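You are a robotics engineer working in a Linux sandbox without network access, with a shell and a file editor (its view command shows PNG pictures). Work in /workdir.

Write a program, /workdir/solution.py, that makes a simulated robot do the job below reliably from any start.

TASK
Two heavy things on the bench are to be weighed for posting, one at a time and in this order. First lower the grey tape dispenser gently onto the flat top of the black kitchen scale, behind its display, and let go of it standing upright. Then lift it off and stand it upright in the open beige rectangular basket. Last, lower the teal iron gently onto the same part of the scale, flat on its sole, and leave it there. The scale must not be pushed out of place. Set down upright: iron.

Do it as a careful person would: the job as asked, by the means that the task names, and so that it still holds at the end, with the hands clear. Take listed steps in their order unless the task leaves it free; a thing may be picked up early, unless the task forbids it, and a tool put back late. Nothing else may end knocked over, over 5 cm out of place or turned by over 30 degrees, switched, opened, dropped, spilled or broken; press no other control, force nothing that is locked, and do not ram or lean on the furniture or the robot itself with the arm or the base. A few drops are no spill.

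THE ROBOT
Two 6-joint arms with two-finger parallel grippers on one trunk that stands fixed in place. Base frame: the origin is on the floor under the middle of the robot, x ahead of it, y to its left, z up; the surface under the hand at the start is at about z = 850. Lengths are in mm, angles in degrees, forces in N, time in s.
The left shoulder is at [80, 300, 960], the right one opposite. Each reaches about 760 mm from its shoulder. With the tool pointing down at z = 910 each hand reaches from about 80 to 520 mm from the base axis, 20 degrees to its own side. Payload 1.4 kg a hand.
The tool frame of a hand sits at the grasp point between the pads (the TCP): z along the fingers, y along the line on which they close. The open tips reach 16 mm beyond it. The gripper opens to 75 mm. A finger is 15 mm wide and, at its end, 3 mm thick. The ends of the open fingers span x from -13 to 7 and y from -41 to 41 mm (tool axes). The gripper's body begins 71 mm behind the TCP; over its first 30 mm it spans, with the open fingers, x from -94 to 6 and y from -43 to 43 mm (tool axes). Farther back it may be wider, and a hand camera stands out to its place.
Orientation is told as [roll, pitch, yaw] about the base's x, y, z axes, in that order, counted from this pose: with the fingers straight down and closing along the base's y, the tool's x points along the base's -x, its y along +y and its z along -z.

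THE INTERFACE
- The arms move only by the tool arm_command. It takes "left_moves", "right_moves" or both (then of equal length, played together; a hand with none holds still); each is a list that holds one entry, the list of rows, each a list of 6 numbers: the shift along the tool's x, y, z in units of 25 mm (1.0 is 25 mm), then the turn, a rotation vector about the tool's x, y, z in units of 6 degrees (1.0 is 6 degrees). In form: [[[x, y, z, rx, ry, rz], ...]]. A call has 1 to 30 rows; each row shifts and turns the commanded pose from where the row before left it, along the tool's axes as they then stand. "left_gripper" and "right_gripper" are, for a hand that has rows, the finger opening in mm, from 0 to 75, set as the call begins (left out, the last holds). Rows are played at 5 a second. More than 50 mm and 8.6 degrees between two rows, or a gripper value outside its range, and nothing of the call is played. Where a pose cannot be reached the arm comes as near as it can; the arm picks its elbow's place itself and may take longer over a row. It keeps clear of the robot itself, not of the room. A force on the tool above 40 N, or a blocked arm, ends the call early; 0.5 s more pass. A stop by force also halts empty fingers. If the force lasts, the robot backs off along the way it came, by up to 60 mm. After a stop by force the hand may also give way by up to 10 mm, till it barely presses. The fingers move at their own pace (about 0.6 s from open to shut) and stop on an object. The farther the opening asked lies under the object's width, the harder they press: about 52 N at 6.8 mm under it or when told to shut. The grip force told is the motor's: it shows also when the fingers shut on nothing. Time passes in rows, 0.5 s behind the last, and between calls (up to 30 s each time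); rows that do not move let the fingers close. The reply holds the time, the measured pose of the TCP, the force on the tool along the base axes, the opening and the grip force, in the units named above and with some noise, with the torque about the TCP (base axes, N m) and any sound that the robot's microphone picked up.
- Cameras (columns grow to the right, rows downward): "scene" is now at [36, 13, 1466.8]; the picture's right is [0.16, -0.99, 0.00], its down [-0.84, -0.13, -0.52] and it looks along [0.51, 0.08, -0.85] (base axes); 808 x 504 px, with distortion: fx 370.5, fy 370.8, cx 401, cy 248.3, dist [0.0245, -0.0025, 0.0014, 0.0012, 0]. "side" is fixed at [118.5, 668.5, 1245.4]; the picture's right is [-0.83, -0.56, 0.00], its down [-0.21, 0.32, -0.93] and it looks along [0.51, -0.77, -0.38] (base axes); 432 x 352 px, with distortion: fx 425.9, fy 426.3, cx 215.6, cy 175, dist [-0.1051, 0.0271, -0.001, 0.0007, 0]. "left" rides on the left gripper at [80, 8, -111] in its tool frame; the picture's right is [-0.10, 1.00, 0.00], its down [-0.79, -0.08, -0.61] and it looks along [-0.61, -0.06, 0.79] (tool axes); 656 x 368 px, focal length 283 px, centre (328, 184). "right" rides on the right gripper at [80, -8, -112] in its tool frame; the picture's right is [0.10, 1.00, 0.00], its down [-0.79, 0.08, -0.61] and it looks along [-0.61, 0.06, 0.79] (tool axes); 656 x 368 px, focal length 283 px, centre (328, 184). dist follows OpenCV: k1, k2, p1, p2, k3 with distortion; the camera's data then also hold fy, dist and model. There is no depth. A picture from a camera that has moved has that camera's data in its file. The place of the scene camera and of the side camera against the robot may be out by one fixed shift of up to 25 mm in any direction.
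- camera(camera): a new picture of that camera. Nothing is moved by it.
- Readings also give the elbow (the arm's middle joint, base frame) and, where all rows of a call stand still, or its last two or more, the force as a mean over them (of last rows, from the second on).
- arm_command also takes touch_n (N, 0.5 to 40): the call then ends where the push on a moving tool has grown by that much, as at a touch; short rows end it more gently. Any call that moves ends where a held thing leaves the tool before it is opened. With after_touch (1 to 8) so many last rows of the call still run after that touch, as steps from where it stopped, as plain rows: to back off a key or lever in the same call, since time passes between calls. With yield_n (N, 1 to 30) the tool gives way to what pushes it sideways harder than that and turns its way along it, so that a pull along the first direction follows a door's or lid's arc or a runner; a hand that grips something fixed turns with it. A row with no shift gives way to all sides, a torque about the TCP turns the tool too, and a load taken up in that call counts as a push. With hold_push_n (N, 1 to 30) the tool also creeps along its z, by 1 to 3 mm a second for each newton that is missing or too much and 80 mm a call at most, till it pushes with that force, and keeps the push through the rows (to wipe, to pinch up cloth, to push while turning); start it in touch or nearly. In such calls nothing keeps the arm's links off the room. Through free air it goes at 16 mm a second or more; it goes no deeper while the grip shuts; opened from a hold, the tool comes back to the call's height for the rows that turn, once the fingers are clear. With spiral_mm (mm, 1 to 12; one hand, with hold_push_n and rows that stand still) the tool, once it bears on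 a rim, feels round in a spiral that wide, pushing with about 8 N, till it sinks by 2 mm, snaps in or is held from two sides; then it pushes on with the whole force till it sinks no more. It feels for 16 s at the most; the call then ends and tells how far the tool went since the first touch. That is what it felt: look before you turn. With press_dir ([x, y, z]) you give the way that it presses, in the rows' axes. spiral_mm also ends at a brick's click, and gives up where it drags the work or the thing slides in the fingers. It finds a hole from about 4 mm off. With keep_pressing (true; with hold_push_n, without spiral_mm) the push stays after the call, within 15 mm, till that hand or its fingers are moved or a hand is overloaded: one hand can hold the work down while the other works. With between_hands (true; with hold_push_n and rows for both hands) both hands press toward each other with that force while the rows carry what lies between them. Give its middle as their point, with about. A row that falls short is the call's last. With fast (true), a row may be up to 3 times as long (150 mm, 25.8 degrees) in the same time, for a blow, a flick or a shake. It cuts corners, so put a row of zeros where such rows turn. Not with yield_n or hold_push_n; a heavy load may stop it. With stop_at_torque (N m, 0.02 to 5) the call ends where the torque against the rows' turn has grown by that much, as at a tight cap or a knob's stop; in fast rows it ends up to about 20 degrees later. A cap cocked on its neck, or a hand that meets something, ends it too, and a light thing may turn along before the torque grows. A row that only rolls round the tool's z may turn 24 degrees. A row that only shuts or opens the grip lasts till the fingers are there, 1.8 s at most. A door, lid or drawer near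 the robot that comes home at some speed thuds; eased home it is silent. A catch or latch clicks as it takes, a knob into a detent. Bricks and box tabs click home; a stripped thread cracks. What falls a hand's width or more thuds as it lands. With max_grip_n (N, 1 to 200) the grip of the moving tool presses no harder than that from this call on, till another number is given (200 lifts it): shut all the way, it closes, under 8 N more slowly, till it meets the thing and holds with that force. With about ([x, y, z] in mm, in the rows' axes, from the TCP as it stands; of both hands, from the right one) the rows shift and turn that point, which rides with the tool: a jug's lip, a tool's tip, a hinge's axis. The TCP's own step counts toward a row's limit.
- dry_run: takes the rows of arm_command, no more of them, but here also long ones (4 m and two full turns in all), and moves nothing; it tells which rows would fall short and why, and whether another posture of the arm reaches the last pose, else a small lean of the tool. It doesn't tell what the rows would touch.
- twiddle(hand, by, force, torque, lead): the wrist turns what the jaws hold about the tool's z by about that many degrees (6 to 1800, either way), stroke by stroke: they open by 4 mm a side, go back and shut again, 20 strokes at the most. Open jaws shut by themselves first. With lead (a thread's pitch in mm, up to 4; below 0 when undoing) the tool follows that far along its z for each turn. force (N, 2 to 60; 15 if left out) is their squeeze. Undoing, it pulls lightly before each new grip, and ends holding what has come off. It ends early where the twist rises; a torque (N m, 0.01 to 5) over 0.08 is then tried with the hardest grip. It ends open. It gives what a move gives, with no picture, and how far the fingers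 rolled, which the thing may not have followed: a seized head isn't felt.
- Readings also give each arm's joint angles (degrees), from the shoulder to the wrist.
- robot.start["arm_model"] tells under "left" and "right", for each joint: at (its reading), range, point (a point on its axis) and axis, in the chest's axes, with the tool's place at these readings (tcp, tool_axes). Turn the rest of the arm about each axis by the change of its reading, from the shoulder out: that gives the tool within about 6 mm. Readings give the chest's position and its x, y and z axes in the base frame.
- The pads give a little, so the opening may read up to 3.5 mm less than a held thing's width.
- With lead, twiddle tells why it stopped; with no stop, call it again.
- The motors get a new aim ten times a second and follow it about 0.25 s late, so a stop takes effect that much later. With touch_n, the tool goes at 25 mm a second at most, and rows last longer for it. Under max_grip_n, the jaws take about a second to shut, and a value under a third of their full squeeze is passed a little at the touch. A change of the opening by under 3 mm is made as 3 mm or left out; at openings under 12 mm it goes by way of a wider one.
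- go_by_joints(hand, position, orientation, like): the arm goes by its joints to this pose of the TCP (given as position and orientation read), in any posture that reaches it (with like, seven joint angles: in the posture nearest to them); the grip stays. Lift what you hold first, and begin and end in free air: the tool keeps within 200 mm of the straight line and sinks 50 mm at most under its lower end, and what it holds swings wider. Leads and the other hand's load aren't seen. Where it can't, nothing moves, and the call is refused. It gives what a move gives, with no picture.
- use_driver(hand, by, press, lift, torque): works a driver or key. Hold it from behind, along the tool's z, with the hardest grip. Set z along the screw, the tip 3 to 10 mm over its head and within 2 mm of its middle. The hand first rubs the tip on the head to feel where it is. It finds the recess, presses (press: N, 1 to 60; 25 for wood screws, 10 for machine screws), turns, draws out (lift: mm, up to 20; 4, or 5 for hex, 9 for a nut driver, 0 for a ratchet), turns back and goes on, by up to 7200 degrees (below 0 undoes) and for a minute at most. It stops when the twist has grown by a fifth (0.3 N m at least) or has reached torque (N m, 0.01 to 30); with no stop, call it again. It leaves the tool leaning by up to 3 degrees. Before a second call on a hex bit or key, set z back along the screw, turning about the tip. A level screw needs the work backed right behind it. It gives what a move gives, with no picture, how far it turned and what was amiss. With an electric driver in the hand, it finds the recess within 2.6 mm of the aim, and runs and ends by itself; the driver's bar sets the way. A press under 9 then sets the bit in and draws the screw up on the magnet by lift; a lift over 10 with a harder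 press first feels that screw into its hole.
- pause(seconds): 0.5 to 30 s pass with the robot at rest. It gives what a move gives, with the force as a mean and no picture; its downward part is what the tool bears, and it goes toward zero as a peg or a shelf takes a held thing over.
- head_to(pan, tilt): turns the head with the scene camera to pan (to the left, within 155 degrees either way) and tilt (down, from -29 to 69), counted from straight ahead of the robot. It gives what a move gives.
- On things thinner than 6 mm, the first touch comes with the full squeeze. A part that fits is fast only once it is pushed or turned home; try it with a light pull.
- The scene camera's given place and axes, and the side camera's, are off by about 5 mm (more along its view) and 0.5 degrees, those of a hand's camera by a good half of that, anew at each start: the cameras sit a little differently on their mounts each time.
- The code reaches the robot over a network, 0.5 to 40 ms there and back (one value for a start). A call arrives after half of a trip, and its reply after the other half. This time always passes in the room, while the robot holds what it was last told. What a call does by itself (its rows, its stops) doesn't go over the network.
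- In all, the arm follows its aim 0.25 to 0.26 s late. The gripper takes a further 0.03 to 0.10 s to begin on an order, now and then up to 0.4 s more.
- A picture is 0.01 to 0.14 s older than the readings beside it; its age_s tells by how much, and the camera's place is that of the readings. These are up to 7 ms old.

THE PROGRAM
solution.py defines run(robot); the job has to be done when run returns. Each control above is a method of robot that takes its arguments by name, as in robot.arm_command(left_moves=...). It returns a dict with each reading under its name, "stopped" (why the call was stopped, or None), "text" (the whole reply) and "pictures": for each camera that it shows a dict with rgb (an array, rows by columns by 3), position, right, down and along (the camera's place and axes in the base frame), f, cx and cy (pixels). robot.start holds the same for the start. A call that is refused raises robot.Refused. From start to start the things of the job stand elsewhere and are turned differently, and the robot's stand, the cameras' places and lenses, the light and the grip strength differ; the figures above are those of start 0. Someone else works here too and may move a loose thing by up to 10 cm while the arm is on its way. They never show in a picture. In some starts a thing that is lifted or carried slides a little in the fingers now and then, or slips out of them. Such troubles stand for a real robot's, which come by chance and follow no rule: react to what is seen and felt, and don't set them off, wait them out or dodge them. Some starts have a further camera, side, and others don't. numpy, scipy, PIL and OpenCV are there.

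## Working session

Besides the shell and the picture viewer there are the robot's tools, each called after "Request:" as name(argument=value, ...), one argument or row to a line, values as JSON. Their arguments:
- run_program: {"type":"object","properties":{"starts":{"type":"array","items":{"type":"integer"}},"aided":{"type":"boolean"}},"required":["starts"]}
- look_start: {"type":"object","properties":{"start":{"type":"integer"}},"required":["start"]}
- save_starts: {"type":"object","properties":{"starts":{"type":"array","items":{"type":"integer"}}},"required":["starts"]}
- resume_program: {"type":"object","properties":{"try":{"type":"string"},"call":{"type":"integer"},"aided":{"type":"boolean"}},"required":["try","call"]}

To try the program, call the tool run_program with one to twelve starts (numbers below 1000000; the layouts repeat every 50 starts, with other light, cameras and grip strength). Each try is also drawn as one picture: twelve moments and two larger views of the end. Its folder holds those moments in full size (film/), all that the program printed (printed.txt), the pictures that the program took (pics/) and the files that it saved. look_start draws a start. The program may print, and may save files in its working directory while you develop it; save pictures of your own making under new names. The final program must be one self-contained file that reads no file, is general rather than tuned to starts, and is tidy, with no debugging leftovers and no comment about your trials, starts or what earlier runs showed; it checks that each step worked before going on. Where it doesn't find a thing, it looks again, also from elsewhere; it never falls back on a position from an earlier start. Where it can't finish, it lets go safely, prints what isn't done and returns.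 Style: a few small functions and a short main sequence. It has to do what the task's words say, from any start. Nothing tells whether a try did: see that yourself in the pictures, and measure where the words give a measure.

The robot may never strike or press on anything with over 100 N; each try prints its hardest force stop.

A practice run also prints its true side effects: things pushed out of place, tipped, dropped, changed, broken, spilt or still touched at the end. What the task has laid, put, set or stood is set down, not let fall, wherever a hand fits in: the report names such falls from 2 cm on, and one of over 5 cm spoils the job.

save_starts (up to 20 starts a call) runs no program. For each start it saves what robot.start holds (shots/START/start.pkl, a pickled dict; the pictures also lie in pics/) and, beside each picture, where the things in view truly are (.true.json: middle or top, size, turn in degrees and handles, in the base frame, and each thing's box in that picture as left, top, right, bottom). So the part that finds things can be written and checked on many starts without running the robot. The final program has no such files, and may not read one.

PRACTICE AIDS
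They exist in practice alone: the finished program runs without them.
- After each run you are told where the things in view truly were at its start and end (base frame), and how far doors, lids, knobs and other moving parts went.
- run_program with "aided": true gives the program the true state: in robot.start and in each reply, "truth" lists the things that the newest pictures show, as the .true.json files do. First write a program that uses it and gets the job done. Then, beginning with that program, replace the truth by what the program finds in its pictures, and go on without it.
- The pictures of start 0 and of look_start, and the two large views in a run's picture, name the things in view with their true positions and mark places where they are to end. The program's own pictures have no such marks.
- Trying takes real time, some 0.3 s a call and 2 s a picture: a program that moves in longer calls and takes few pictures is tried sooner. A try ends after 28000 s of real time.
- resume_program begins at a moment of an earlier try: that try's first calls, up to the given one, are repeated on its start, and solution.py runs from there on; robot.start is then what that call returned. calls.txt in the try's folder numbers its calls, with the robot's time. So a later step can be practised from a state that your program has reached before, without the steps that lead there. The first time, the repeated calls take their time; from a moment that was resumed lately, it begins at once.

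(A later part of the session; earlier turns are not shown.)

```bash
cd /workdir/src; cat see.py track.py
```

```text
from plan import *
# ---------------------------------------------------------------- seeing

# log(red/green), log(green/blue) and log brightness against those of the bench top; then their spreads
COLOURS = {'wood': (0, 0, 0, .04, .09, .45), 'shade': (.05, .1, -.8, .07, .2, .4),
           'beige': (-.09, -.13, -.05, .035, .075, .4), 'tape': (-.2, -.11, .1, .045, .09, .4),
           'grey': (-.28, -.52, -.2, .06, .09, .33), 'black': (-.24, -.48, -1.35, .11, .22, .33),
           'white': (-.27, -.5, .5, .06, .08, .25), 'teal': (-.65, -.5, 0, .14, .08, .4),
           'deep': (-1.6, -.55, -.7, .35, .12, .5), 'yellow': (-.12, .95, 0, .08, .35, .4), 'pink': (.35, -.8, .3, .15, .15, .4)}


def colour_chances(log, close_up):
    """For each colour of a part, a map of the chance that a pixel shows it."""
    hue = np.dstack([log[..., 0] - log[..., 1], log[..., 1] - log[..., 2], log.mean(2)])
    wood = (np.abs(hue[..., 0] - .33) < .17) & (np.abs(hue[..., 1] - .65) < .33) & (hue[..., 2] > 3.9)
    hue -= np.median(hue[wood], 0) if wood.mean() > .03 else np.float32([.28, .5, 4.7])
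    like = {name: (1 + (((hue - np.float32(c[:3])) / np.float32(c[3:])) ** 2).sum(2) / 6) ** -4.5 / float(np.prod(c[3:])) ** .5
            for name, c in COLOURS.items()}
    total = sum(like.values())
    p = {name: value / total for name, value in like.items()}
    return dict(p, display=p['white'] + p['grey'] + p['teal'], grey=p['grey'] + p['white'] + .8 * close_up * p['black'],
                handle=p['grey'] + p['white'], beige=p['beige'] + p['tape'], plate=p['black'] + close_up * p['grey'], finger=1 / (1 + np.exp(5 * (hue[..., 2] + .75))))


class View:
    """An undistorted picture with its camera's pose; `hidden` marks pixels that tell nothing."""

    def __init__(self, picture):
        self.focal = np.array([picture['f'], picture.get('fy', picture['f'])], float)
        self.centre = np.array([picture['cx'], picture['cy']], float)
        self.rgb = np.ascontiguousarray(picture['rgb'])
        if 'dist' in picture:
            matrix = np.vstack([np.c_[np.diag(self.focal), self.centre], [0, 0, 1]])
            self.rgb = cv2.undistort(self.rgb, matrix, np.array(picture['dist'], float))
        axes = np.array([picture['right'], picture['down'], picture['along']]).T
        self.told = self.pose = frame(picture['position'], Rotation.from_matrix(axes).as_rotvec())
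        self.log = np.log(cv2.GaussianBlur(self.rgb.astype(np.float32), (0, 0), 0.7) + 6)
        self.chance = colour_chances(self.log, 'dist' not in picture)
        self.hidden = np.zeros(self.rgb.shape[:2], np.uint8)

    def pixels(self, camera_points):
        return camera_points[..., :2] / np.maximum(camera_points[..., 2:], 1) * self.focal + self.centre

    def project(self, points):
        return self.pixels(apply(inv(self.pose), points))

    def rays(self, pixels):
        return np.c_[(pixels - self.centre) / self.focal, np.ones(len(pixels))]

    def hide(self, parts, T, margin):
        for part in parts:
            points = apply(inv(self.pose) @ T, part.points)
            if points[:, 2].max() > 8:
                hull = cv2.convexHull(self.pixels(points).clip(-9999, 9999).astype(np.int32))
                cv2.fillConvexPoly(self.hidden, hull, 1)
                cv2.polylines(self.hidden, [hull], True, 1, 2 * margin)


def sample(image, pixels, outside=0):
    u, v = (pixels[..., i].astype(np.float32) for i in (0, 1))
    return cv2.remap(image, u, v, cv2.INTER_LINEAR, borderValue=outside)


def first_hits(view, parts, T, pixels):
    """Index of the part that each pixel shows, -1 for none."""
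    camera = inv(T) @ view.pose
    rays = view.rays(pixels) @ camera[:3, :3].T
    depth, index = np.full(len(rays), np.inf), np.full(len(rays), -1)
    for i, part in enumerate(parts):
        slope = rays @ part.planes[:, :3].T
        t = -(part.planes @ camera[:, 3]) / np.where(slope == 0, 1e-9, slope)
        enter, leave = np.where(slope < 0, t, 0).max(1), np.where(slope >= 0, t, np.inf).min(1)
        hit = (enter < leave) & (enter > 0) & (enter < depth)
        depth[hit], index[hit] = enter[hit], i
    return index


def outline(view, parts, T):
    """Points (camera frame) where a colour of the thing ends, their normals in the picture, and that colour."""
    points, normals, owner = [np.zeros((0, 3))], [np.zeros((0, 2))], [np.zeros(0, int)]
    for i, part in enumerate(parts):
        corners = apply(inv(view.pose) @ T, part.points)
        if corners[:, 2].min() < 8:
            continue
        a = corners[cv2.convexHull(view.pixels(corners).astype(np.float32), returnPoints=False)[:, 0]]
        b = np.roll(a, -1, 0)
        side = view.pixels(b) - view.pixels(a)
        length = np.linalg.norm(side, axis=1) + 1e-9
        ends = np.r_[0, np.cumsum(length)]
        along = np.arange(1.2, ends[-1], 2.5)
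        k = np.searchsorted(ends, along) - 1
        t = ((along - ends[k]) / length[k])[:, None]
        t = t * a[k, 2:] / (t * a[k, 2:] + (1 - t) * b[k, 2:])
        points.append(a[k] * (1 - t) + b[k] * t)
        normals.append((side / length[:, None])[k, ::-1] * [1, -1])
        owner.append(np.full(len(k), i))
    points, normals, owner = map(np.concatenate, (points, normals, owner))
    pixels = view.pixels(points)
    keep = ((pixels > 3) & (pixels < np.array(view.hidden.shape[::-1]) - 4)).all(1)
    keep[keep] = view.hidden[tuple(pixels[keep, ::-1].round().astype(int).T)] == 0
    points, normals, owner, pixels = points[keep], normals[keep], owner[keep], pixels[keep]
    colours = np.array([part.colour for part in parts] + [''])
    keep = first_hits(view, parts, T, pixels - .5 * normals) == owner
    keep &= colours[first_hits(view, parts, T, pixels + .8 * normals)] != colours[owner]
    return points[keep], normals[keep], colours[owner[keep]]


def seek_edges(view, points, normals, colours, reach):
    """For each outline point the offset (pixels) to the place where its colour is seen to end, and a weight."""
    steps = np.arange(-2.5 * reach - 3, 2.5 * reach + 3.01, .5)
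    pixels = view.pixels(points)[:, None] + steps[:, None] * normals[:, None]
    profile = np.zeros(pixels.shape[:2], np.float32)
    for colour in set(colours):
        profile[colours == colour] = sample(view.chance[colour], pixels[colours == colour])
    taps = np.arange(-4, 5) if reach < 3 else np.arange(-6, 7)
    kernel = -np.sign(taps) * (1 - np.abs(taps) / (taps[-1] + 1.5))
    kernel /= kernel.clip(0).sum()
    drop = ndimage.correlate1d(profile, kernel, axis=1, mode='nearest').clip(0)
    inside = ndimage.correlate1d(profile, kernel.clip(0), axis=1, mode='nearest')
    change = np.linalg.norm(ndimage.correlate1d(sample(view.log, pixels), kernel, axis=1, mode='nearest'), axis=2)
    like = np.maximum(drop, .8 * inside * change / (change + .25)) ** 4
    if reach < 2:
        contrast = np.linalg.norm(np.gradient(sample(view.rgb.astype(np.float32), pixels), axis=1), axis=2)
        like = np.sqrt(like * like.max(1, keepdims=True)) * (contrast / (contrast.max(1, keepdims=True) + 2)) ** 4
    like = like * (sample(view.hidden, pixels, 1) == 0) * np.exp(-.5 * (steps / reach) ** 2)
    peak = like * (np.abs(steps - steps[like.argmax(1), None]) < 2.1)
    return (peak * steps).sum(1) / (peak.sum(1) + 1e-9), like.max(1) / (like.max(1) + .03)


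def fit(view, parts, T, doubt, start=None):
    """Move the pose T, whose covariance is `doubt`, till the outline lies on the seen edges.

    Returns the pose, its covariance, the share of the outline that matches, and the number of outline points."""
    change = np.zeros(6) if start is None else offset(start, T)
    reach = None
    while True:
        found = displaced(T, change)
        points, normals, colours = outline(view, parts, found)
        if len(points) < 12:
            return found, doubt, 0.0, len(points)
        scaled = normals * view.focal / points[:, 2:]
        push = np.c_[scaled, -(scaled * points[:, :2]).sum(1) / points[:, 2]] @ view.pose[:3, :3].T
        J = np.c_[push, np.cross(apply(view.pose, points) - found[:3, 3], push)]
        reach = np.clip(1.5 * np.sqrt((J @ doubt * J).sum(1).mean()), 3, 20 if start is None else 6) if reach is None else .7 * reach
        offsets, weights = seek_edges(view, points, normals, colours, max(reach, 1.5))
        step = np.zeros(6)
        for _ in range(6):
            w = weights / (1 + ((offsets - J @ step) / (.6 * max(reach, 1.5))) ** 2) / (1.5 * max(reach, 2)) ** 2
            left = inv(J.T @ (J * w[:, None]) + inv(doubt))
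            step = left @ (J.T @ (w * offsets) - inv(doubt) @ change)
        change = change + step
        if reach < 1.2:
            return displaced(T, change), left, float(np.mean(weights * (np.abs(offsets - J @ step) < 1.5))), len(points)


def slide(view, parts, T, radius, stiff_height=1e4):
    """Slide the thing over its level by up to `radius` mm to where its colours fit best.

    Returns that pose, and the pixels that speak for it less those against it as a share of its area."""
    corners = apply(T, np.concatenate([part.points for part in parts]))
    middle = corners.mean(0)
    depth = apply(inv(view.pose), [middle])[0, 2]
    size = np.array(view.hidden.shape[::-1])
    low, high = (f(view.project(corners), 0).clip(-size // 4, size + size // 4) for f in (np.min, np.max))
    if depth < 30 or (high - low).min() < 4:
        return T, 0.0
    stride = max(1.0, np.sqrt((high - low).prod()) / 36)
    low, high = low - 4 * stride, high + 4 * stride
    extra = int(min(radius * view.focal[0] / depth, size[1]) / stride)
    cells = np.mgrid[-extra:(high - low)[1] // stride + 1 + extra, -extra:(high - low)[0] // stride + 1 + extra]
    pixels = low + stride * np.dstack(cells[::-1])
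    inner = pixels[extra:pixels.shape[0] - extra, extra:pixels.shape[1] - extra]
    colours = np.array([part.colour for part in parts] + [''])
    shown = colours[first_hits(view, parts, T, inner.reshape(-1, 2))].reshape(inner.shape[:2])
    chance = {colour: sample(view.chance[colour], pixels) for colour in set(colours) - {'', 'handle'}}
    own, clear = np.minimum(sum(chance.values()), 1), sample(view.hidden, pixels, 1) == 0
    votes = sum(cv2.matchTemplate((p + 1.2 * own - 1) * clear, np.float32(shown == colour), cv2.TM_CCORR)
                for colour, p in chance.items())
    around = ndimage.binary_dilation(shown != '', iterations=4) & (shown == '')
    votes -= cv2.matchTemplate(1.5 * own * clear, np.float32(around), cv2.TM_CCORR)
    offset = (np.array(np.unravel_index(votes.argmax(), votes.shape))[::-1] - extra) * stride
    ray = view.pose[:3, :3] @ view.rays(view.project([middle]) + offset)[0]
    weighted = ray * [1, 1, stiff_height]
    moved = view.pose[:3, 3] + ray * (weighted @ (middle - view.pose[:3, 3])) / (weighted @ ray) - middle
    return shift(*moved) @ T, float(votes.max() / max(1, np.isin(shown, list(chance)).sum()))


def likely_places(view, parts, count=4):
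    """Places over the bench where the thing's two main colours gather."""
    xs, ys = np.arange(250, 930, 6.0), np.arange(-650, 500, 6.0)
    x, y = grid(xs, ys)
    pixels = view.project(np.c_[x, y, np.full(len(x), BENCH + 30)]).reshape(len(xs), len(ys), 2)
    amount = 1
    for colour in list(dict.fromkeys(part.colour for part in parts if part.colour != 'handle'))[:2]:
        chance = ndimage.grey_opening(sample(view.chance[colour], pixels) * (sample(view.hidden, pixels, 1) == 0), 2)
        amount = amount * (ndimage.gaussian_filter(chance, 5) - ndimage.gaussian_filter(chance, 16)).clip(0)
    peaks = np.flatnonzero(amount == ndimage.maximum_filter(amount, 15))
    return [(x[k], y[k]) for k in peaks[np.argsort(-amount.ravel()[peaks])][:count]]


def search(view, parts, level):
    """Look for a thing all over the bench; `level` gives the height to stand on at a place. Returns its pose and a score."""
    places, results = likely_places(view, parts), []
    for heading in range(0, 360, 40):
        guesses = [standing(x, y, level(x, y), heading + more) for x, y in places for more in (0, 10, 20, 30)]
        T, _ = max((slide(view, parts, T, 50) for T in guesses), key=lambda found: found[1])
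        T = slide(view, parts, standing(*T[:2, 3], level(*T[:2, 3]), yaw_of(T)), 25)[0]
        T, _, matched, _ = fit(view, parts, T, spread((5, 5, .1), (.1, .1, 8)))
        results.append((T, slide(view, parts, T, 0)[1] + matched))
    return max(results, key=lambda found: found[1])
from see import *
# ---------------------------------------------------------------- keeping track

JOINT_DOUBT = np.diag(np.radians([.6, .9, .5, 1.2, 1.0, 2.0]) ** 2)
JOINT_PLAY = np.diag(np.radians([.12, .2, .2, .5, .5, .7]) ** 2)
ERROR_DOUBTS = {'scene camera': spread(13, .6), 'left camera': spread((1.6, 2, 3), .3), 'right camera': spread((1.6, 2, 3), .3),
                'left': JOINT_DOUBT, 'right': JOINT_DOUBT}


class Tracker:
    """A Kalman filter over the poses of the things, the errors of the cameras' mounts and those of the arms' joints."""

    def __init__(self):
        self.places = {}
        self.errors = {key: np.zeros(6) for key in ERROR_DOUBTS}
        self.slots = {key: slice(6 * i, 6 * i + 6) for i, key in enumerate([*ERROR_DOUBTS, *SHAPES])}
        self.doubt = block_diag(*ERROR_DOUBTS.values(), np.zeros((6 * len(SHAPES),) * 2))

    def loosen(self, key, doubt):
        self.doubt[self.slots[key], self.slots[key]] += doubt

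    def put(self, name, T, doubt):
        self.places[name] = T
        self.doubt[self.slots[name]] = self.doubt[:, self.slots[name]] = 0
        self.loosen(name, doubt)

    def true_tool(self, side, q):
        return tool_at(side, q + np.degrees(self.errors[side]))

    def correct(self, view):
        """Give the view the pose that its camera is believed to have."""
        view.pose = view.told @ frame(*np.split(self.errors[view.camera + ' camera'], 2))
        if view.camera in BASES:
            view.pose = self.true_tool(view.camera, view.joints) @ inv(tool_at(view.camera, view.joints)) @ view.pose

    def mask(self, view, name):
        """Hide what is in front of a thing: the robot, and the nearer parts of the other things."""
        self.correct(view)
        view.hidden = view.robot_mask.copy()

        def distance(T, part):
            return np.linalg.norm(apply(T, part.points).mean(0) - view.pose[:3, 3])
        own = np.inf if name == 'scale' or name not in self.places else distance(self.places[name], SOLIDS[name][0])
        for other, T in without(self.places, name, 'scale').items():
            view.hide([p for p in (SOLIDS if other == 'basket' else SHAPES)[other] if distance(T, p) < own], T, 3)

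    def sensitivity(self, view, T, name):
        """How the seen pose T of a thing (or of the fingers, with no name) depends on the filter's state."""
        H = np.zeros((6, len(self.doubt)))
        H[:, self.slots[view.camera + ' camera']] = -lever(view.pose, T) @ block_diag(view.pose[:3, :3], view.pose[:3, :3])
        if name:
            H[:, self.slots[name]] = np.eye(6)
        if name and view.camera in BASES:
            H[:, self.slots[view.camera]] = -lever(tool_at(view.camera, view.joints), T) @ jacobian(view.camera, view.joints)
        return H

    def weigh(self, view, parts, T, name):
        """Fit a thing near its believed pose T and, if it is there, learn from that. Returns the share of matched outline."""
        H = self.sensitivity(view, T, name)
        ray = np.r_[T[:3, 3] - view.pose[:3, 3], 0, 0, 0]
        doubt = H @ self.doubt @ H.T + spread(.003 * np.linalg.norm(ray) + .4, .6) + np.outer(ray, ray) * .007 ** 2
        starts = [None] + ([slide(view, parts, T, 45, 1)[0]] if np.trace(doubt[:3, :3]) > 12 ** 2 else [])
        found, left, matched, count = max((fit(view, parts, T, doubt, start) for start in starts), key=lambda result: result[2])
        change = offset(found, T)
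        self.debug = (name, matched, count, change, change @ inv(doubt) @ change, found)  # DEBUG
        if count < 25 or matched < .25 or change @ inv(doubt) @ change > 30:
            return 0.0
        gain = self.doubt @ H.T @ inv(doubt)
        self.doubt -= gain @ (doubt - left) @ gain.T
        for key in self.errors:
            self.errors[key] += gain[self.slots[key]] @ change
        for key in self.places:
            self.places[key] = displaced(self.places[key], gain[self.slots[key]] @ change)
        return matched

    def observe(self, view, name):
        self.mask(view, name)
        return self.weigh(view, SHAPES[name], self.places[name], name)

    def observe_fingers(self, view, opening):
        """The fingertips' place in the picture tells how the hand's camera sits."""
        self.correct(view)
        view.hidden = np.zeros_like(view.robot_mask)
        view.hidden[205:] = 1
        return self.weigh(view, fingertip_parts(opening), self.true_tool(view.camera, view.joints), None)

    def level(self, x, y):
        """The height of what a thing at this place stands on."""
        return BENCH + {'scale': PAN, 'basket': FLOOR, None: 0}[support_at(shift(x, y), self.places)]

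    def discover(self, view, name):
        """Search a whole scene picture for a thing; returns whether it was found."""
        self.correct(view)
        view.hidden = view.robot_mask.copy()
        T, score = search(view, SHAPES[name], self.level if name in FOOTPRINTS else lambda x, y: BENCH)
        self.debug = (name, score, T)  # DEBUG
        if score < .6:
            return False
        self.put(name, T, spread((30, 30, .3), (.2, .2, 6)))
        self.observe(view, name)
        return True
```

```bash
cd /workdir/src; cat xarm.py; cat x8.py 2>/dev/null; cat dev.py
```

```text
from see import *
import sys,pickle
np.set_printoptions(precision=1,suppress=True,linewidth=220)
STIFF=np.array([80,80,80,10,10,10.])
def tpose(t): return standing(t['centre'][0],t['centre'][1],t['foot_top_z'][0],t['yaw']+(90 if t['name']=='kitchen scale' else 0))
class X:
    def __init__(s,robot):
        sys.stdout=open('out.txt','w',buffering=1)
        s.robot=robot; s.log=[]; s.truth={}; s.aim={}; s.note(robot.start); s.watch='tape dispenser'
        s.aim={h:s.pose(h) for h in BASES}; s.load={h:(0,np.zeros(3)) for h in BASES}; s.trim={h:np.zeros(6) for h in BASES}; s.goal=dict(s.aim)
    def note(s,r):
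        s.log.append(r)
        if 't' in r: s.r=r; r['aim']=dict(s.aim)
        s.truth.update({t['name']:t for t in r.get('truth',[]) if 'centre' in t}); return r
    def tp(s,n): return tpose(s.truth[n])
    def pose(s,h):
        T=shift(*s.r[h+'_position']); T[:3,:3]=Rotation.from_euler('xyz',s.r[h+'_orientation'],degrees=True).as_matrix(); return T@DOWN
    def say(s,h,lab):
        r=s.r; t=s.truth[s.watch]; P=s.pose(h); G=s.goal[h]
        print(f"{lab:7s}{r['t']:5.1f}",'err',P[:3,3]-G[:3,3],'w',r[h+'_width'],r[h+'_gripper_force'],'|',[int(a) for a in t['centre']],int(t['yaw']),t['tilt'],int(t['foot_top_z'][0]),r['stopped'] or '',[(k,v) for k,v in r.items() if 'reach' in k or 'sound' in k or 'hear' in k] or '')
    def aim_for(s,h,T,share=1):
        q,_=joints_for(h,T); w,c=s.load[h]; F=np.array([0,0,w*share])
        tau=jacobian(h,q).T@np.r_[F,np.cross(T[:3,:3]@c/1000,F)]
        q=q+np.degrees(tau/STIFF)+s.trim[h]; q[2]=max(q[2],ELBOW_BEND+6)
        return link_frames(h,q)[-1]
    def play(s,h,aims,rest=0,lab='',**kw):
        if 'grip' in kw: kw[h+'_gripper']=kw.pop('grip')
        aims=list(aims); aims+=[(aims or [s.aim[h]])[-1]]*rest
        while aims:
            rows=[]
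            for A in aims[:30]:
                D=inv(s.aim[h])@A; rows.append([float(v) for v in np.r_[D[:3,3]/25,np.degrees(rotvec(D))/6]]); s.aim[h]=A
            s.note(s.robot.arm_command(**{h+'_moves':[rows]},**kw)); aims=aims[30:]
            assert not s.r['stopped'] and not any('reach' in k for k in s.r), s.r['text'][:200]
        if lab is not None: s.say(h,lab)
    def move(s,h,*Ts,step=20,tn=4,**kw):
        aims=[s.aim[h]]
        for B in Ts:
            A=s.goal[h]; d,a=gap(A,B); n=int(max(1,d/step+.99,a/tn+.99))
            for i in range(1,n+1):
                N=s.aim_for(h,blend(A,B,i/n)); P=aims[-1]; d,a=gap(P,N); m=int(max(1,d/step/1.5+.99,a/tn/1.5+.99))
                aims+=[blend(P,N,j/m) for j in range(1,m+1)]
            s.goal[h]=B
        s.play(h,aims[1:],**kw)
    def settle(s,h,n=2,gain=.8,lab='settle'):
        for _ in range(n):
            s.trim[h]=s.trim[h]+gain*(joints_for(h,s.goal[h])[0]-joints_for(h,s.pose(h))[0]); s.move(h,s.goal[h],lab=lab)
    def goto(s,h,T,lab='goto'):
        s.aim[h]=s.goal[h]=T; s.trim[h]=np.zeros(6)
        s.note(s.robot.go_by_joints(hand=h,position=[float(x) for x in T[:3,3]],orientation=[float(x) for x in Rotation.from_matrix((T@DOWN)[:3,:3]).as_euler('xyz',degrees=True)])); s.say(h,lab)
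    def look(s,c):
        v=View(s.note(s.robot.camera(camera=c))['pictures'][c])
        if c in BASES: v.hide(finger_parts(s.r[c+'_width']),s.pose(c),8)
        return v
    def park(s):
        for h,k in (('left',1),('right',-1)):
            P=s.pose(h); s.move(h,shift(P[0,3],P[1,3],1060)@turn('y',-35)@DOWN,step=30,tn=6,lab=None)
            s.goto(h,standing(250,520*k,1080,50*k)@turn('y',-20)@DOWN)
        s.note(s.robot.head_to(pan=-5,tilt=50)); return s.look('scene')
    def refine(s,h,parts,T,radius=60):
        v=s.look(h); F,share,m=best_fit(v,parts,[T@turn('z',a) for a in (0,-8,8)],radius,(10,10,10,4,4,4),(14,10,8,6,4,3,2,1.5,1.5),2)
        print('   fit',round(share,2),round(m,2),F[:3,3]-T[:3,3],np.degrees(rotvec(F@inv(T)))); assert m>.1 and gap(F,T)[0]<45; return F
    def inhand(s,h,parts,G):
        v=s.look(h); P=s.pose(h); F,m=fit(v,parts,P@inv(G),(8,8,8,5,5,5),(20,14,10,8,6,4,3,2,1.5,1.5),P[:3,3]); N=inv(F)@P
        print('   held',round(m,2),N[:3,3],np.degrees(rotvec(N@inv(G))),'lean',round(lean_of(F),1)); return N
    def done(s): pickle.dump(s.log,open('log.pkl','wb'))
import sys,pickle,glob,json
from track import *
np.set_printoptions(precision=1,suppress=True,linewidth=220)
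NM={'scale':'kitchen scale','iron':'iron','dispenser':'tape dispenser','basket':'scrap basket'}
def rpose(r,h):
    T=shift(*r[h+'_position']); T[:3,:3]=Rotation.from_euler('xyz',r[h+'_orientation'],degrees=True).as_matrix(); return T@DOWN
def tpose(t): return standing(t['centre'][0],t['centre'][1],t['foot_top_z'][0],t['yaw']+(90 if t['name']=='kitchen scale' else 0))
def views(run,cam=None,first=False):
    log=pickle.load(open(run+'/log.pkl','rb')); out=[]; last=None; T={}
    for k,r in enumerate(log):
        if 't' in r: last=r
        T=dict(T,**{t['name']:t for t in r.get('truth',[]) if 'centre' in t})
        for t in r.get('truth',[]):
            if t['name']=='scrap basket' and 'top' in t and t['name'] not in T: T[t['name']]=dict(t,centre=t['top'],foot_top_z=[850],yaw=t.get('yaw',0))
        for c,p in r.get('pictures',{}).items():
            if (k==0 and not first) or (cam and c not in cam): continue
            v=View(p); v.name=c; v.read=last; v.truth=T; v.run=run; v.k=k
            if c in('left','right'): v.tool=rpose(last,c); v.hide(finger_parts(last[c+'_width']),v.tool,8)
            v.camera=c; v.robot_mask=v.hidden.copy()
            if c in BASES: v.joints=joints_for(c,v.tool)[0]
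            out.append(v)
    return out
def draw(v,parts,T,img=None,s=1,col=(255,0,0)):
    img=cv2.resize(v.rgb,None,fx=s,fy=s,interpolation=cv2.INTER_CUBIC) if img is None else img
    for p in v.pixels(outline(v,parts,T)[0]):
        u,w=((p+.5)*s-.5).round().astype(int); img[w:w+1+(s>1),u:u+1+(s>1)]=col
    return img
def save(ims,out,cols=2,scale=1.0,labels=None):
    sys.path.insert(0,'/workdir'); from mont import mont
    mont([np.ascontiguousarray(i[...,::-1]) for i in ims],out,cols,scale,labels)
```

```bash
cd /workdir; ls -la . old runs | head -120; cat mk.sh; tail -60 solution.py; cat src/cal.py
```

```text
.:
total 220
drwxr-xr-x  9 agent agent  4096 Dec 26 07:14 .
drwxr-xr-x 22 root  root   4096 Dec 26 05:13 ..
-rw-r--r--  1 agent agent   764 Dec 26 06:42 a1.py
-rw-r--r--  1 agent agent   958 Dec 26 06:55 a2.py
-rw-r--r--  1 agent agent  1531 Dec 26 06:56 a3.py
-rw-r--r--  1 agent agent   790 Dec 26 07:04 a4.py
-rw-r--r--  1 agent agent   773 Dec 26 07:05 a5.py
-rw-r--r--  1 agent agent   381 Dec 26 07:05 a6.py
-rw-r--r--  1 agent agent  1870 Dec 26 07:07 a7.py
-rw-r--r--  1 agent agent   707 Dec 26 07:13 a8.py
-rw-r--r--  1 agent agent  1108 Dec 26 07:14 a9.py
-rw-r--r--  1 agent agent   925 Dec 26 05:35 c1.py
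-rw-r--r--  1 agent agent  1012 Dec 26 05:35 c2.py
-rw-r--r--  1 agent agent  1283 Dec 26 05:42 c3.py
-rw-r--r--  1 agent agent   610 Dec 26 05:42 c4.py
-rw-r--r--  1 agent agent  1198 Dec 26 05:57 c5.py
-rw-r--r--  1 agent agent  2997 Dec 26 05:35 calib.py
-rw-r--r--  1 agent agent  1288 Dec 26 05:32 cstat.py
-rw-r--r--  1 agent agent   957 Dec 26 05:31 data.py
-rw-r--r--  1 agent agent  2183 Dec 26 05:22 kin.py
-rw-r--r--  1 agent agent   136 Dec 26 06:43 mk.sh
-rw-r--r--  1 agent agent  1905 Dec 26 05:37 models.py
-rw-r--r--  1 agent agent   856 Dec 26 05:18 mont.py
drwxr-xr-x  3 agent agent  4096 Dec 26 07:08 old
-rw-r--r--  1 agent agent  1077 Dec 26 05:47 p1.py
-rw-r--r--  1 agent agent  1827 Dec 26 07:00 p2.py
drwxr-xr-x  2 agent agent  4096 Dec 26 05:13 pics
drwxr-xr-x 38 agent agent  4096 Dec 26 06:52 runs
drwxr-xr-x 22 agent agent  4096 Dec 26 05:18 shots
-rw-r--r--  1 agent agent   538 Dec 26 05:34 showc.py
-rw-r--r--  1 agent agent 28838 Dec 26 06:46 solution.py
drwxr-xr-x  2 agent agent  4096 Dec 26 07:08 src
drwxr-xr-x  3 agent agent  4096 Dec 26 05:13 start0
-rw-r--r--  1 agent agent   798 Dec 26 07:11 t1.py
-rw-r--r--  1 agent agent  1408 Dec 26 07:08 t2.py
-rw-r--r--  1 agent agent   892 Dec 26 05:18 tab.py
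drwxr-xr-x  2 agent agent  4096 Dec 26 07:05 tmp
-rw-r--r--  1 agent agent  7730 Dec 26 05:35 vis.py
-rw-r--r--  1 agent agent  1871 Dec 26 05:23 x1.py
-rw-r--r--  1 agent agent  2597 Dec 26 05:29 x2.py
-rw-r--r--  1 agent agent  1406 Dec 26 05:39 x3.py
-rw-r--r--  1 agent agent  2136 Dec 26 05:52 x4.py
-rw-r--r--  1 agent agent   952 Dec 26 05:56 x5.py
-rw-r--r--  1 agent agent  1539 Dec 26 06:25 x6.py
-rw-r--r--  1 agent agent  1914 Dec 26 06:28 x7.py
-rw-r--r--  1 agent agent  2051 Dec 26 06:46 x8.py
-rw-r--r--  1 agent agent  2842 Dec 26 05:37 xlib.py

old:
total 12
drwxr-xr-x 3 agent agent 4096 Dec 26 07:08 .
drwxr-xr-x 9 agent agent 4096 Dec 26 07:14 ..
drwxr-xr-x 2 agent agent 4096 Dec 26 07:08 src2

runs:
total 152
drwxr-xr-x 38 agent agent 4096 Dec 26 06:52 .
drwxr-xr-x  9 agent agent 4096 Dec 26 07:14 ..
drwxr-xr-x  4 agent agent 4096 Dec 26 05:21 002_start0
drwxr-xr-x  4 agent agent 4096 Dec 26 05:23 003_start0
drwxr-xr-x  4 agent agent 4096 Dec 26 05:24 004_start0
drwxr-xr-x  4 agent agent 4096 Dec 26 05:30 005_start1
drwxr-xr-x  4 agent agent 4096 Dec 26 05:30 005_start12
drwxr-xr-x  4 agent agent 4096 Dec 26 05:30 005_start2
drwxr-xr-x  4 agent agent 4096 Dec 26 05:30 005_start4
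drwxr-xr-x  4 agent agent 4096 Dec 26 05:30 005_start6
drwxr-xr-x  4 agent agent 4096 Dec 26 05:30 005_start7
drwxr-xr-x  4 agent agent 4096 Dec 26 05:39 006_start0
drwxr-xr-x  4 agent agent 4096 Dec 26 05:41 007_start1
drwxr-xr-x  4 agent agent 4096 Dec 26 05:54 008_start3
drwxr-xr-x  4 agent agent 4096 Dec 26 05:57 009_start18
drwxr-xr-x  4 agent agent 4096 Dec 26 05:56 009_start9
drwxr-xr-x  4 agent agent 4096 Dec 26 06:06 010_start11
drwxr-xr-x  4 agent agent 4096 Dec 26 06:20 010_start17
drwxr-xr-x  4 agent agent 4096 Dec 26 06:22 011_start11
drwxr-xr-x  4 agent agent 4096 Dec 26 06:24 011_start17
drwxr-xr-x  4 agent agent 4096 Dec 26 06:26 012_start11
drwxr-xr-x  4 agent agent 4096 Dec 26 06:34 013_start10
drwxr-xr-x  4 agent agent 4096 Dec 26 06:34 013_start13
drwxr-xr-x  4 agent agent 4096 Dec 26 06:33 013_start15
drwxr-xr-x  4 agent agent 4096 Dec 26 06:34 013_start3
drwxr-xr-x  4 agent agent 4096 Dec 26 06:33 013_start5
drwxr-xr-x  4 agent agent 4096 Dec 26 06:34 013_start8
drwxr-xr-x  4 agent agent 4096 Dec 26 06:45 014_start16
drwxr-xr-x  4 agent agent 4096 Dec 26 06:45 014_start3
drwxr-xr-x  4 agent agent 4096 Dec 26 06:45 014_start55
drwxr-xr-x  4 agent agent 4096 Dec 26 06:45 014_start62
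drwxr-xr-x  4 agent agent 4096 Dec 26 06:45 014_start68
drwxr-xr-x  4 agent agent 4096 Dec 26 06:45 014_start7
drwxr-xr-x  4 agent agent 4096 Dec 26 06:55 015_start3
drwxr-xr-x  4 agent agent 4096 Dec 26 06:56 016_start16
drwxr-xr-x  4 agent agent 4096 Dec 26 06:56 016_start55
drwxr-xr-x  4 agent agent 4096 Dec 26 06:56 016_start62
drwxr-xr-x  4 agent agent 4096 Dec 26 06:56 016_start68
cat src/geo.py src/shapes.py src/room.py src/see.py src/xarm.py $1 | grep -v -E '^from (geo|shapes|see|xarm|room) import' > solution.py
            for i in range(1,n+1):
                N=s.aim_for(h,blend(A,B,i/n)); P=aims[-1]; d,a=gap(P,N); m=int(max(1,d/step/1.5+.99,a/tn/1.5+.99))
                aims+=[blend(P,N,j/m) for j in range(1,m+1)]
            s.goal[h]=B
        s.play(h,aims[1:],**kw)
    def settle(s,h,n=2,gain=.8,lab='settle'):
        for _ in range(n):
            s.trim[h]=s.trim[h]+gain*(joints_for(h,s.goal[h])[0]-joints_for(h,s.pose(h))[0]); s.move(h,s.goal[h],lab=lab)
    def goto(s,h,T,lab='goto'):
        s.aim[h]=s.goal[h]=T; s.trim[h]=np.zeros(6)
        s.note(s.robot.go_by_joints(hand=h,position=[float(x) for x in T[:3,3]],orientation=[float(x) for x in Rotation.from_matrix((T@DOWN)[:3,:3]).as_euler('xyz',degrees=True)])); s.say(h,lab)
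    def look(s,c):
        v=View(s.note(s.robot.camera(camera=c))['pictures'][c])
        if c in BASES: v.hide(finger_parts(s.r[c+'_width']),s.pose(c),8)
        return v
    def park(s):
        for h,k in (('left',1),('right',-1)):
            P=s.pose(h); s.move(h,shift(P[0,3],P[1,3],1060)@turn('y',-35)@DOWN,step=30,tn=6,lab=None)
            s.goto(h,standing(250,520*k,1080,50*k)@turn('y',-20)@DOWN)
        s.note(s.robot.head_to(pan=-5,tilt=50)); return s.look('scene')
    def refine(s,h,parts,T,radius=60):
        v=s.look(h); F,share,m=best_fit(v,parts,[T@turn('z',a) for a in (0,-8,8)],radius,(10,10,10,4,4,4),(14,10,8,6,4,3,2,1.5,1.5),2)
        print('   fit',round(share,2),round(m,2),F[:3,3]-T[:3,3],np.degrees(rotvec(F@inv(T)))); assert m>.1 and gap(F,T)[0]<45; return F
    def inhand(s,h,parts,G):
        v=s.look(h); P=s.pose(h); F,m=fit(v,parts,P@inv(G),(8,8,8,5,5,5),(20,14,10,8,6,4,3,2,1.5,1.5),P[:3,3]); N=inv(F)@P
        print('   held',round(m,2),N[:3,3],np.degrees(rotvec(N@inv(G))),'lean',round(lean_of(F),1)); return N
    def done(s): pickle.dump(s.log,open('log.pkl','wb'))
NM={'dispenser':'tape dispenser','scale':'kitchen scale','basket':'scrap basket','iron':'iron'}
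def places(x): return {k:x.tp(n) for k,n in NM.items() if n in x.truth}
def travel(x,h,T):
    a,b=joints_for(h,x.goal[h])[0],joints_for(h,T)[0]; s=np.linspace(0,1,13)
    best=None
    for lift in (0,8,16,24,32):
        q=a+s[:,None]*(b-a); q[:,1]-=lift*np.sin(np.pi*s)**.7
        Ts=np.array([link_frames(h,k)[-1] for k in q]); c=clearance(apply(Ts,hand_points(75)),places(x))[1:-1].min()
        if best is None or c>best[0]: best=(c,Ts)
        if c>45: break
    x.move(h,*best[1][1:],step=40,tn=7,rest=1,lab=None)
def run(robot):
    x=X(robot); rng=np.random.default_rng(1)
    try:
        # step away from the iron
        for h,k in (('left',1),('right',-1)):
            P=x.pose(h); x.note(robot.camera(camera='scene'))
            opts=[shift(30*np.cos(a),30*np.sin(a),8) for a in np.arange(8)*np.pi/4]
            c=[clearance(apply(shift(z=np.arange(20,140,20))@D@P,hand_points(75)),places(x),False).min() for D in opts]
            x.watch='iron'; x.move(h,opts[int(np.argmax(c))]@P,lab='away'); x.move(h,shift(z=150)@x.goal[h]@turn('y',-25),lab='up')
        x.park()
        for h,k,names in (('left',1,['dispenser','scale','basket']),('right',-1,['iron','scale'])):
            for n in names:
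                T=places(x)[n]; rad=np.degrees(np.arctan2(T[1,3]-BASES[h][1],T[0,3]-60))
                tilt,dev,back=grid([0,15,30,45,58,66],[-70,-35,0,35,70],[70,130,190])
                V=shift(*T[:2,3],900+70*(n=='iron'))@turn('z',rad+dev)@turn('y',-tilt)@DOWN@shift(z=-back); V=shift(z=40)@V
                ok=np.flatnonzero((ease(h,V)>6)&(clearance(apply(V,hand_points(75)),places(x))>42))
                for i in rng.permutation(ok)[:7]:
                    travel(x,h,V[i]); x.look(h); x.log[-1]['want']=(n,tilt[i],dev[i],back[i])
            travel(x,h,standing(250,520*k,1080,50*k)@turn('y',-20)@DOWN); x.look('scene')
    except Exception:
        import traceback; traceback.print_exc(file=sys.stdout)
    finally: x.done()
from dev import *
from scipy.sparse import lil_matrix
from scipy.optimize._numdiff import approx_derivative
def sd(view,part,C,uv):
    p=view.pixels(apply(C,part.points)); q=p[cv2.convexHull(p.astype(np.float32),returnPoints=False)[:,0]]
    e=np.roll(q,-1,0)-q; L=np.linalg.norm(e,axis=1); k=L>1e-3; n=(e[k]/L[k,None])[:,::-1]*[1,-1]
    return (uv@n.T-(q[k]*n).sum(1)).max(1)
def refine(items,make,q,reaches=(4,3,1.9),prior=6,q00=None):
    """items: (view, pose, anchor pose, sigma6)"""
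    keys=list(q); q0=np.array([(q00 or q)[k] for k in keys],float); n=len(keys)
    for reach in reaches:
        parts=make(q); obs=[]
        for v,T,A,sg in items:
            P,N,C=outline(v,parts,T); d,w=seek_edges(v,P,N,C,reach); uv=v.pixels(P); I=first_hits(v,parts,T,uv-.5*N); k=w>.4
            obs.append((uv[k]+d[k,None]*N[k],I[k]))
        cache={}
        def tw(x,T): return shift(*x[:3])@T@frame((0,0,0),x[3:]/100)
        def res(x):
            key=x[:n].tobytes()
            if key not in cache: cache.clear(); cache[key]=make(dict(zip(keys,x[:n])))
            ps=cache[key]; out=[(x[:n]-q0)/prior]
            for j,((v,T,A,sg),(uv,I)) in enumerate(zip(items,obs)):
                F=tw(x[n+6*j:n+6*j+6],T); C=inv(v.pose)@F; r=np.zeros(len(I))
                for i in set(I): r[I==i]=sd(v,ps[i],C,uv[I==i])
                out+=[r/2,np.r_[F[:3,3]-A[:3,3],np.degrees(rotvec(F@inv(A)))]/sg]
            return np.concatenate(out)
        x=np.r_[[q[k] for k in keys],np.zeros(6*len(items))]
        S=lil_matrix((len(res(x)),len(x))); S[:,:n]=1; a=n; robust=np.zeros(S.shape[0])
        for j,(uv,I) in enumerate(obs): S[a:a+len(I)+6,n+6*j:n+6*j+6]=1; robust[a:a+len(I)]=1; a+=len(I)+6
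        for _ in range(3):
            r=res(x); J=approx_derivative(res,x,method='2-point',abs_step=.05,sparsity=S).toarray(); W=1/(1+robust*(r*2/(.6*reach))**2)
            x=x-np.linalg.solve(J.T@(J*W[:,None])+np.eye(len(x))*.02,J.T@(W*r))
        q=dict(zip(keys,x[:n])); items=[(v,tw(x[n+6*j:n+6*j+6],T),A,sg) for j,(v,T,A,sg) in enumerate(items)]
        print(reach,'rms',round(np.sqrt(np.mean(np.minimum(4*res(x)**2,4))),3),flush=True)
    print({k:round(float(a),1) for k,a in q.items()})
    return q,items
```

```bash
cd /workdir; cat p2.py; cat t2.py; cat t1.py; cat tab.py; cat mont.py
```

```text
import sys,time; sys.path.insert(0,'src')
from plan import *
from tab import truth
np.set_printoptions(precision=1,suppress=True,linewidth=200)
EXTRA={16:(810,94,-141),2:None}
def layout(s):
    t=truth(s); P={}
    for k,n in {'dispenser':'tape dispenser','scale':'kitchen scale','basket':'scrap basket','iron':'iron'}.items():
        if n in t: c=t[n]['centre']; P[k]=standing(c[0],c[1],850,t[n]['yaw']+90*(k=='scale'))
    if s==16: P['basket']=standing(810,94,850,-141)
    if s==2:
        import pickle
        for r in pickle.load(open('runs/005_start2/log.pkl','rb')):
            for x in r.get('truth',[]):
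                if x['name']=='scrap basket' and 'centre' in x: P['basket']=standing(*x['centre'][:2],850,x['yaw'])
    return P
def gs(G): return f"({G[0,3]:.0f},{G[2,3]:.0f},{np.degrees(np.arcsin(-G[2,0])):.0f}{'C' if G[0,0]<0 else 'R'})"
if __name__=='__main__':
  for s in range(20):
    P=layout(s); t0=time.time(); h='left'; n='dispenser'
    st=[('scale',*scale_spots(n,P)),('basket',*basket_spots(n,P))]
    a=best_route(h,n,P,st); b=best_route(h,n,P,[(None,*bench_spots(n,P))]+st)
    o=f"{s:2d} D{np.hypot(*(P['basket'][:2,3]-[60,300])):4.0f} direct {a[0]:5.2f} turn {b[0]:5.2f} "
    if b[0]+.1<a[0]: P[n]=b[2]; o+='T'+gs(b[1]); a=best_route(h,n,P,st)
    o+=' S'+gs(a[1]); P[n]=a[2]; c=best_route(h,n,P,st[1:]); T=c[2]@c[1]
    loc=inv(P['basket'])@c[2]
    o+=f" B{gs(c[1])} {c[0]:.2f} wall {(BASKET_INSIDE-np.abs(apply(loc,FOOTPRINTS[n])[:,:2])).min():.0f} fing {clearance(apply(T,OPEN_FINGERS),without(P,n)):.0f} body {min(clearance(apply(T,GRIPPER_BODY),without(P,n)),apply(T,GRIPPER_BODY)[:,2].min()-850):.0f} ease {ease(h,T):.0f}"
    P[n]=c[2]; i=best_route('right','iron',P,[('scale',*scale_spots('iron',P))])
    print(o,f"| iron {i[0]:.2f} yaw {yaw_of(i[2]):.0f} {time.time()-t0:.1f}s")
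import sys,time; sys.path.insert(0,'src')
from dev import *
verbose=len(sys.argv)>2
for run in sorted(glob.glob(sys.argv[1])):
    V=[v for v in views(run,['scene','left','right']) if v.k>9]; V=V[[v.camera for v in V].index('scene'):]; t=Tracker(); o=run[5:]
    for n in SHAPES: ok=t.discover(V[0],n); o+=f' {n[:4]} {ok} m{t.debug[1]:.2f}'
    print(o); stats={n:[] for n in SHAPES}; t0=time.time(); tool_err=[]
    for v in V[1:]:
        o=f'{v.k} {v.camera[0]}'
        if v.camera in BASES: t.loosen(v.camera,JOINT_PLAY); o+=f' f{t.observe_fingers(v,75):.2f}'
        for n in SHAPES:
            m=t.observe(v,n); d=t.debug
            if d[2]>=25: stats[n].append((d[1],d[4],np.linalg.norm(d[3][:3]),np.degrees(np.linalg.norm(d[3][3:])),m>0))
            o+=f" | {n[:2]} m{d[1]:.2f} n{d[2]:3d} d{np.linalg.norm(d[3][:3]):4.1f} x{d[4]:4.1f}" if d[2]>=25 else ' |'+' '*28
        if verbose: print(o)
    for n in SHAPES:
        s=np.array(stats[n]); e=offset(t.places[n],tpose(V[-1].truth[NM[n]]))
        print(f'   {n:10s} n{len(s)} ok {s[:,4].mean():.2f} matched',np.percentile(s[:,0],[10,50]).round(2).tolist(),'chi',np.percentile(s[:,1],[50,90]),'mm',np.percentile(s[:,2],[50,90]),'deg',np.percentile(s[:,3],[50,90]),'final err',e[:3],wrap(np.degrees(e[5]),180).round(1))
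    print('   time/look',round((time.time()-t0)/len(V),2),'mount',t.errors['left camera'][:3],t.errors['right camera'][:3])
import sys,time; sys.path.insert(0,'src')
from dev import *
for run in sorted(sum([glob.glob(a) for a in sys.argv[1:]],[])):
    log=pickle.load(open(run+'/log.pkl','rb'))
    V=[v for v in views(run,['scene']) if abs(v.read['left_position'][1]-520)<15 and abs(v.read['right_position'][1]+520)<15]
    if not V: continue
    v=V[0]; o=f'{run[5:]:12s}'; t=Tracker(); t0=time.time()
    for n in ('scale','basket','iron','dispenser'):
        ok=t.discover(v,n)
        if not ok: o+=f'| {n[:4]} NOT FOUND {t.debug[1]:.2f}'; continue
        T=t.places[n]; tt=tpose(v.truth[NM[n]])
        o+=f"| {n[:4]} {T[0,3]-tt[0,3]:4.0f}{T[1,3]-tt[1,3]:4.0f} {wrap(yaw_of(T)-yaw_of(tt),180 if 'bask' in n else 360):5.1f} s{slide(v,SHAPES[n],T,0)[1]:.2f} m{t.debug[1]:.2f}"
    print(o,f'{time.time()-t0:.1f}s')
import json,glob,pickle,sys
def truth(s):
    T={}
    for f in glob.glob(f'shots/{s}/pics/*.true.json'):
        for t in json.load(open(f))['things']:
            n=t['name']+('_top' if 'top' in t else '')
            T.setdefault(n,t)
    return T
if __name__=='__main__':
  for s in sorted(int(x.split('/')[1]) for x in glob.glob('shots/*')):
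    T=truth(s); d=pickle.load(open(f'shots/{s}/start.pkl','rb'))
    o=f'{s:3d} '
    for n in ['tape dispenser','kitchen scale','scrap basket','iron']:
        t=T.get(n)
        o+= f"{n[:4]} {t['centre'][0]:4.0f} {t['centre'][1]:4.0f} {t['foot_top_z'][0]:3.0f} y{t['yaw']:4.0f} {[int(a) for a in t['size']]}| " if t else f'{n} none | '
    print(o, [int(a) for a in d['left_position']],[int(a) for a in d['right_position']],d['head pan, tilt'], d['pictures']['scene']['position'], round(d['pictures']['scene']['f']), 'side' in d['pictures'])
import sys, cv2, numpy as np
def mont(files, out, cols=2, scale=1.0, labels=None):
    ims=[]
    for i,f in enumerate(files):
        im=cv2.imread(f) if isinstance(f,str) else f.copy()
        if im is None: continue
        im=cv2.resize(im,None,fx=scale,fy=scale,interpolation=cv2.INTER_AREA if scale<1 else cv2.INTER_CUBIC)
        lab=labels[i] if labels else (f[-40:] if isinstance(f,str) else '')
        cv2.putText(im,str(lab),(5,15),0,0.5,(0,0,255),1)
        ims.append(im)
    h=max(i.shape[0] for i in ims); w=max(i.shape[1] for i in ims)
    rows=(len(ims)+cols-1)//cols
    M=np.zeros((rows*h,cols*w,3),np.uint8)
    for k,im in enumerate(ims):
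        M[k//cols*h:k//cols*h+im.shape[0],k%cols*w:k%cols*w+im.shape[1]]=im
    cv2.imwrite(out,M)
if __name__=='__main__':
    mont(sys.argv[4:],sys.argv[1],int(sys.argv[2]),float(sys.argv[3]))
```

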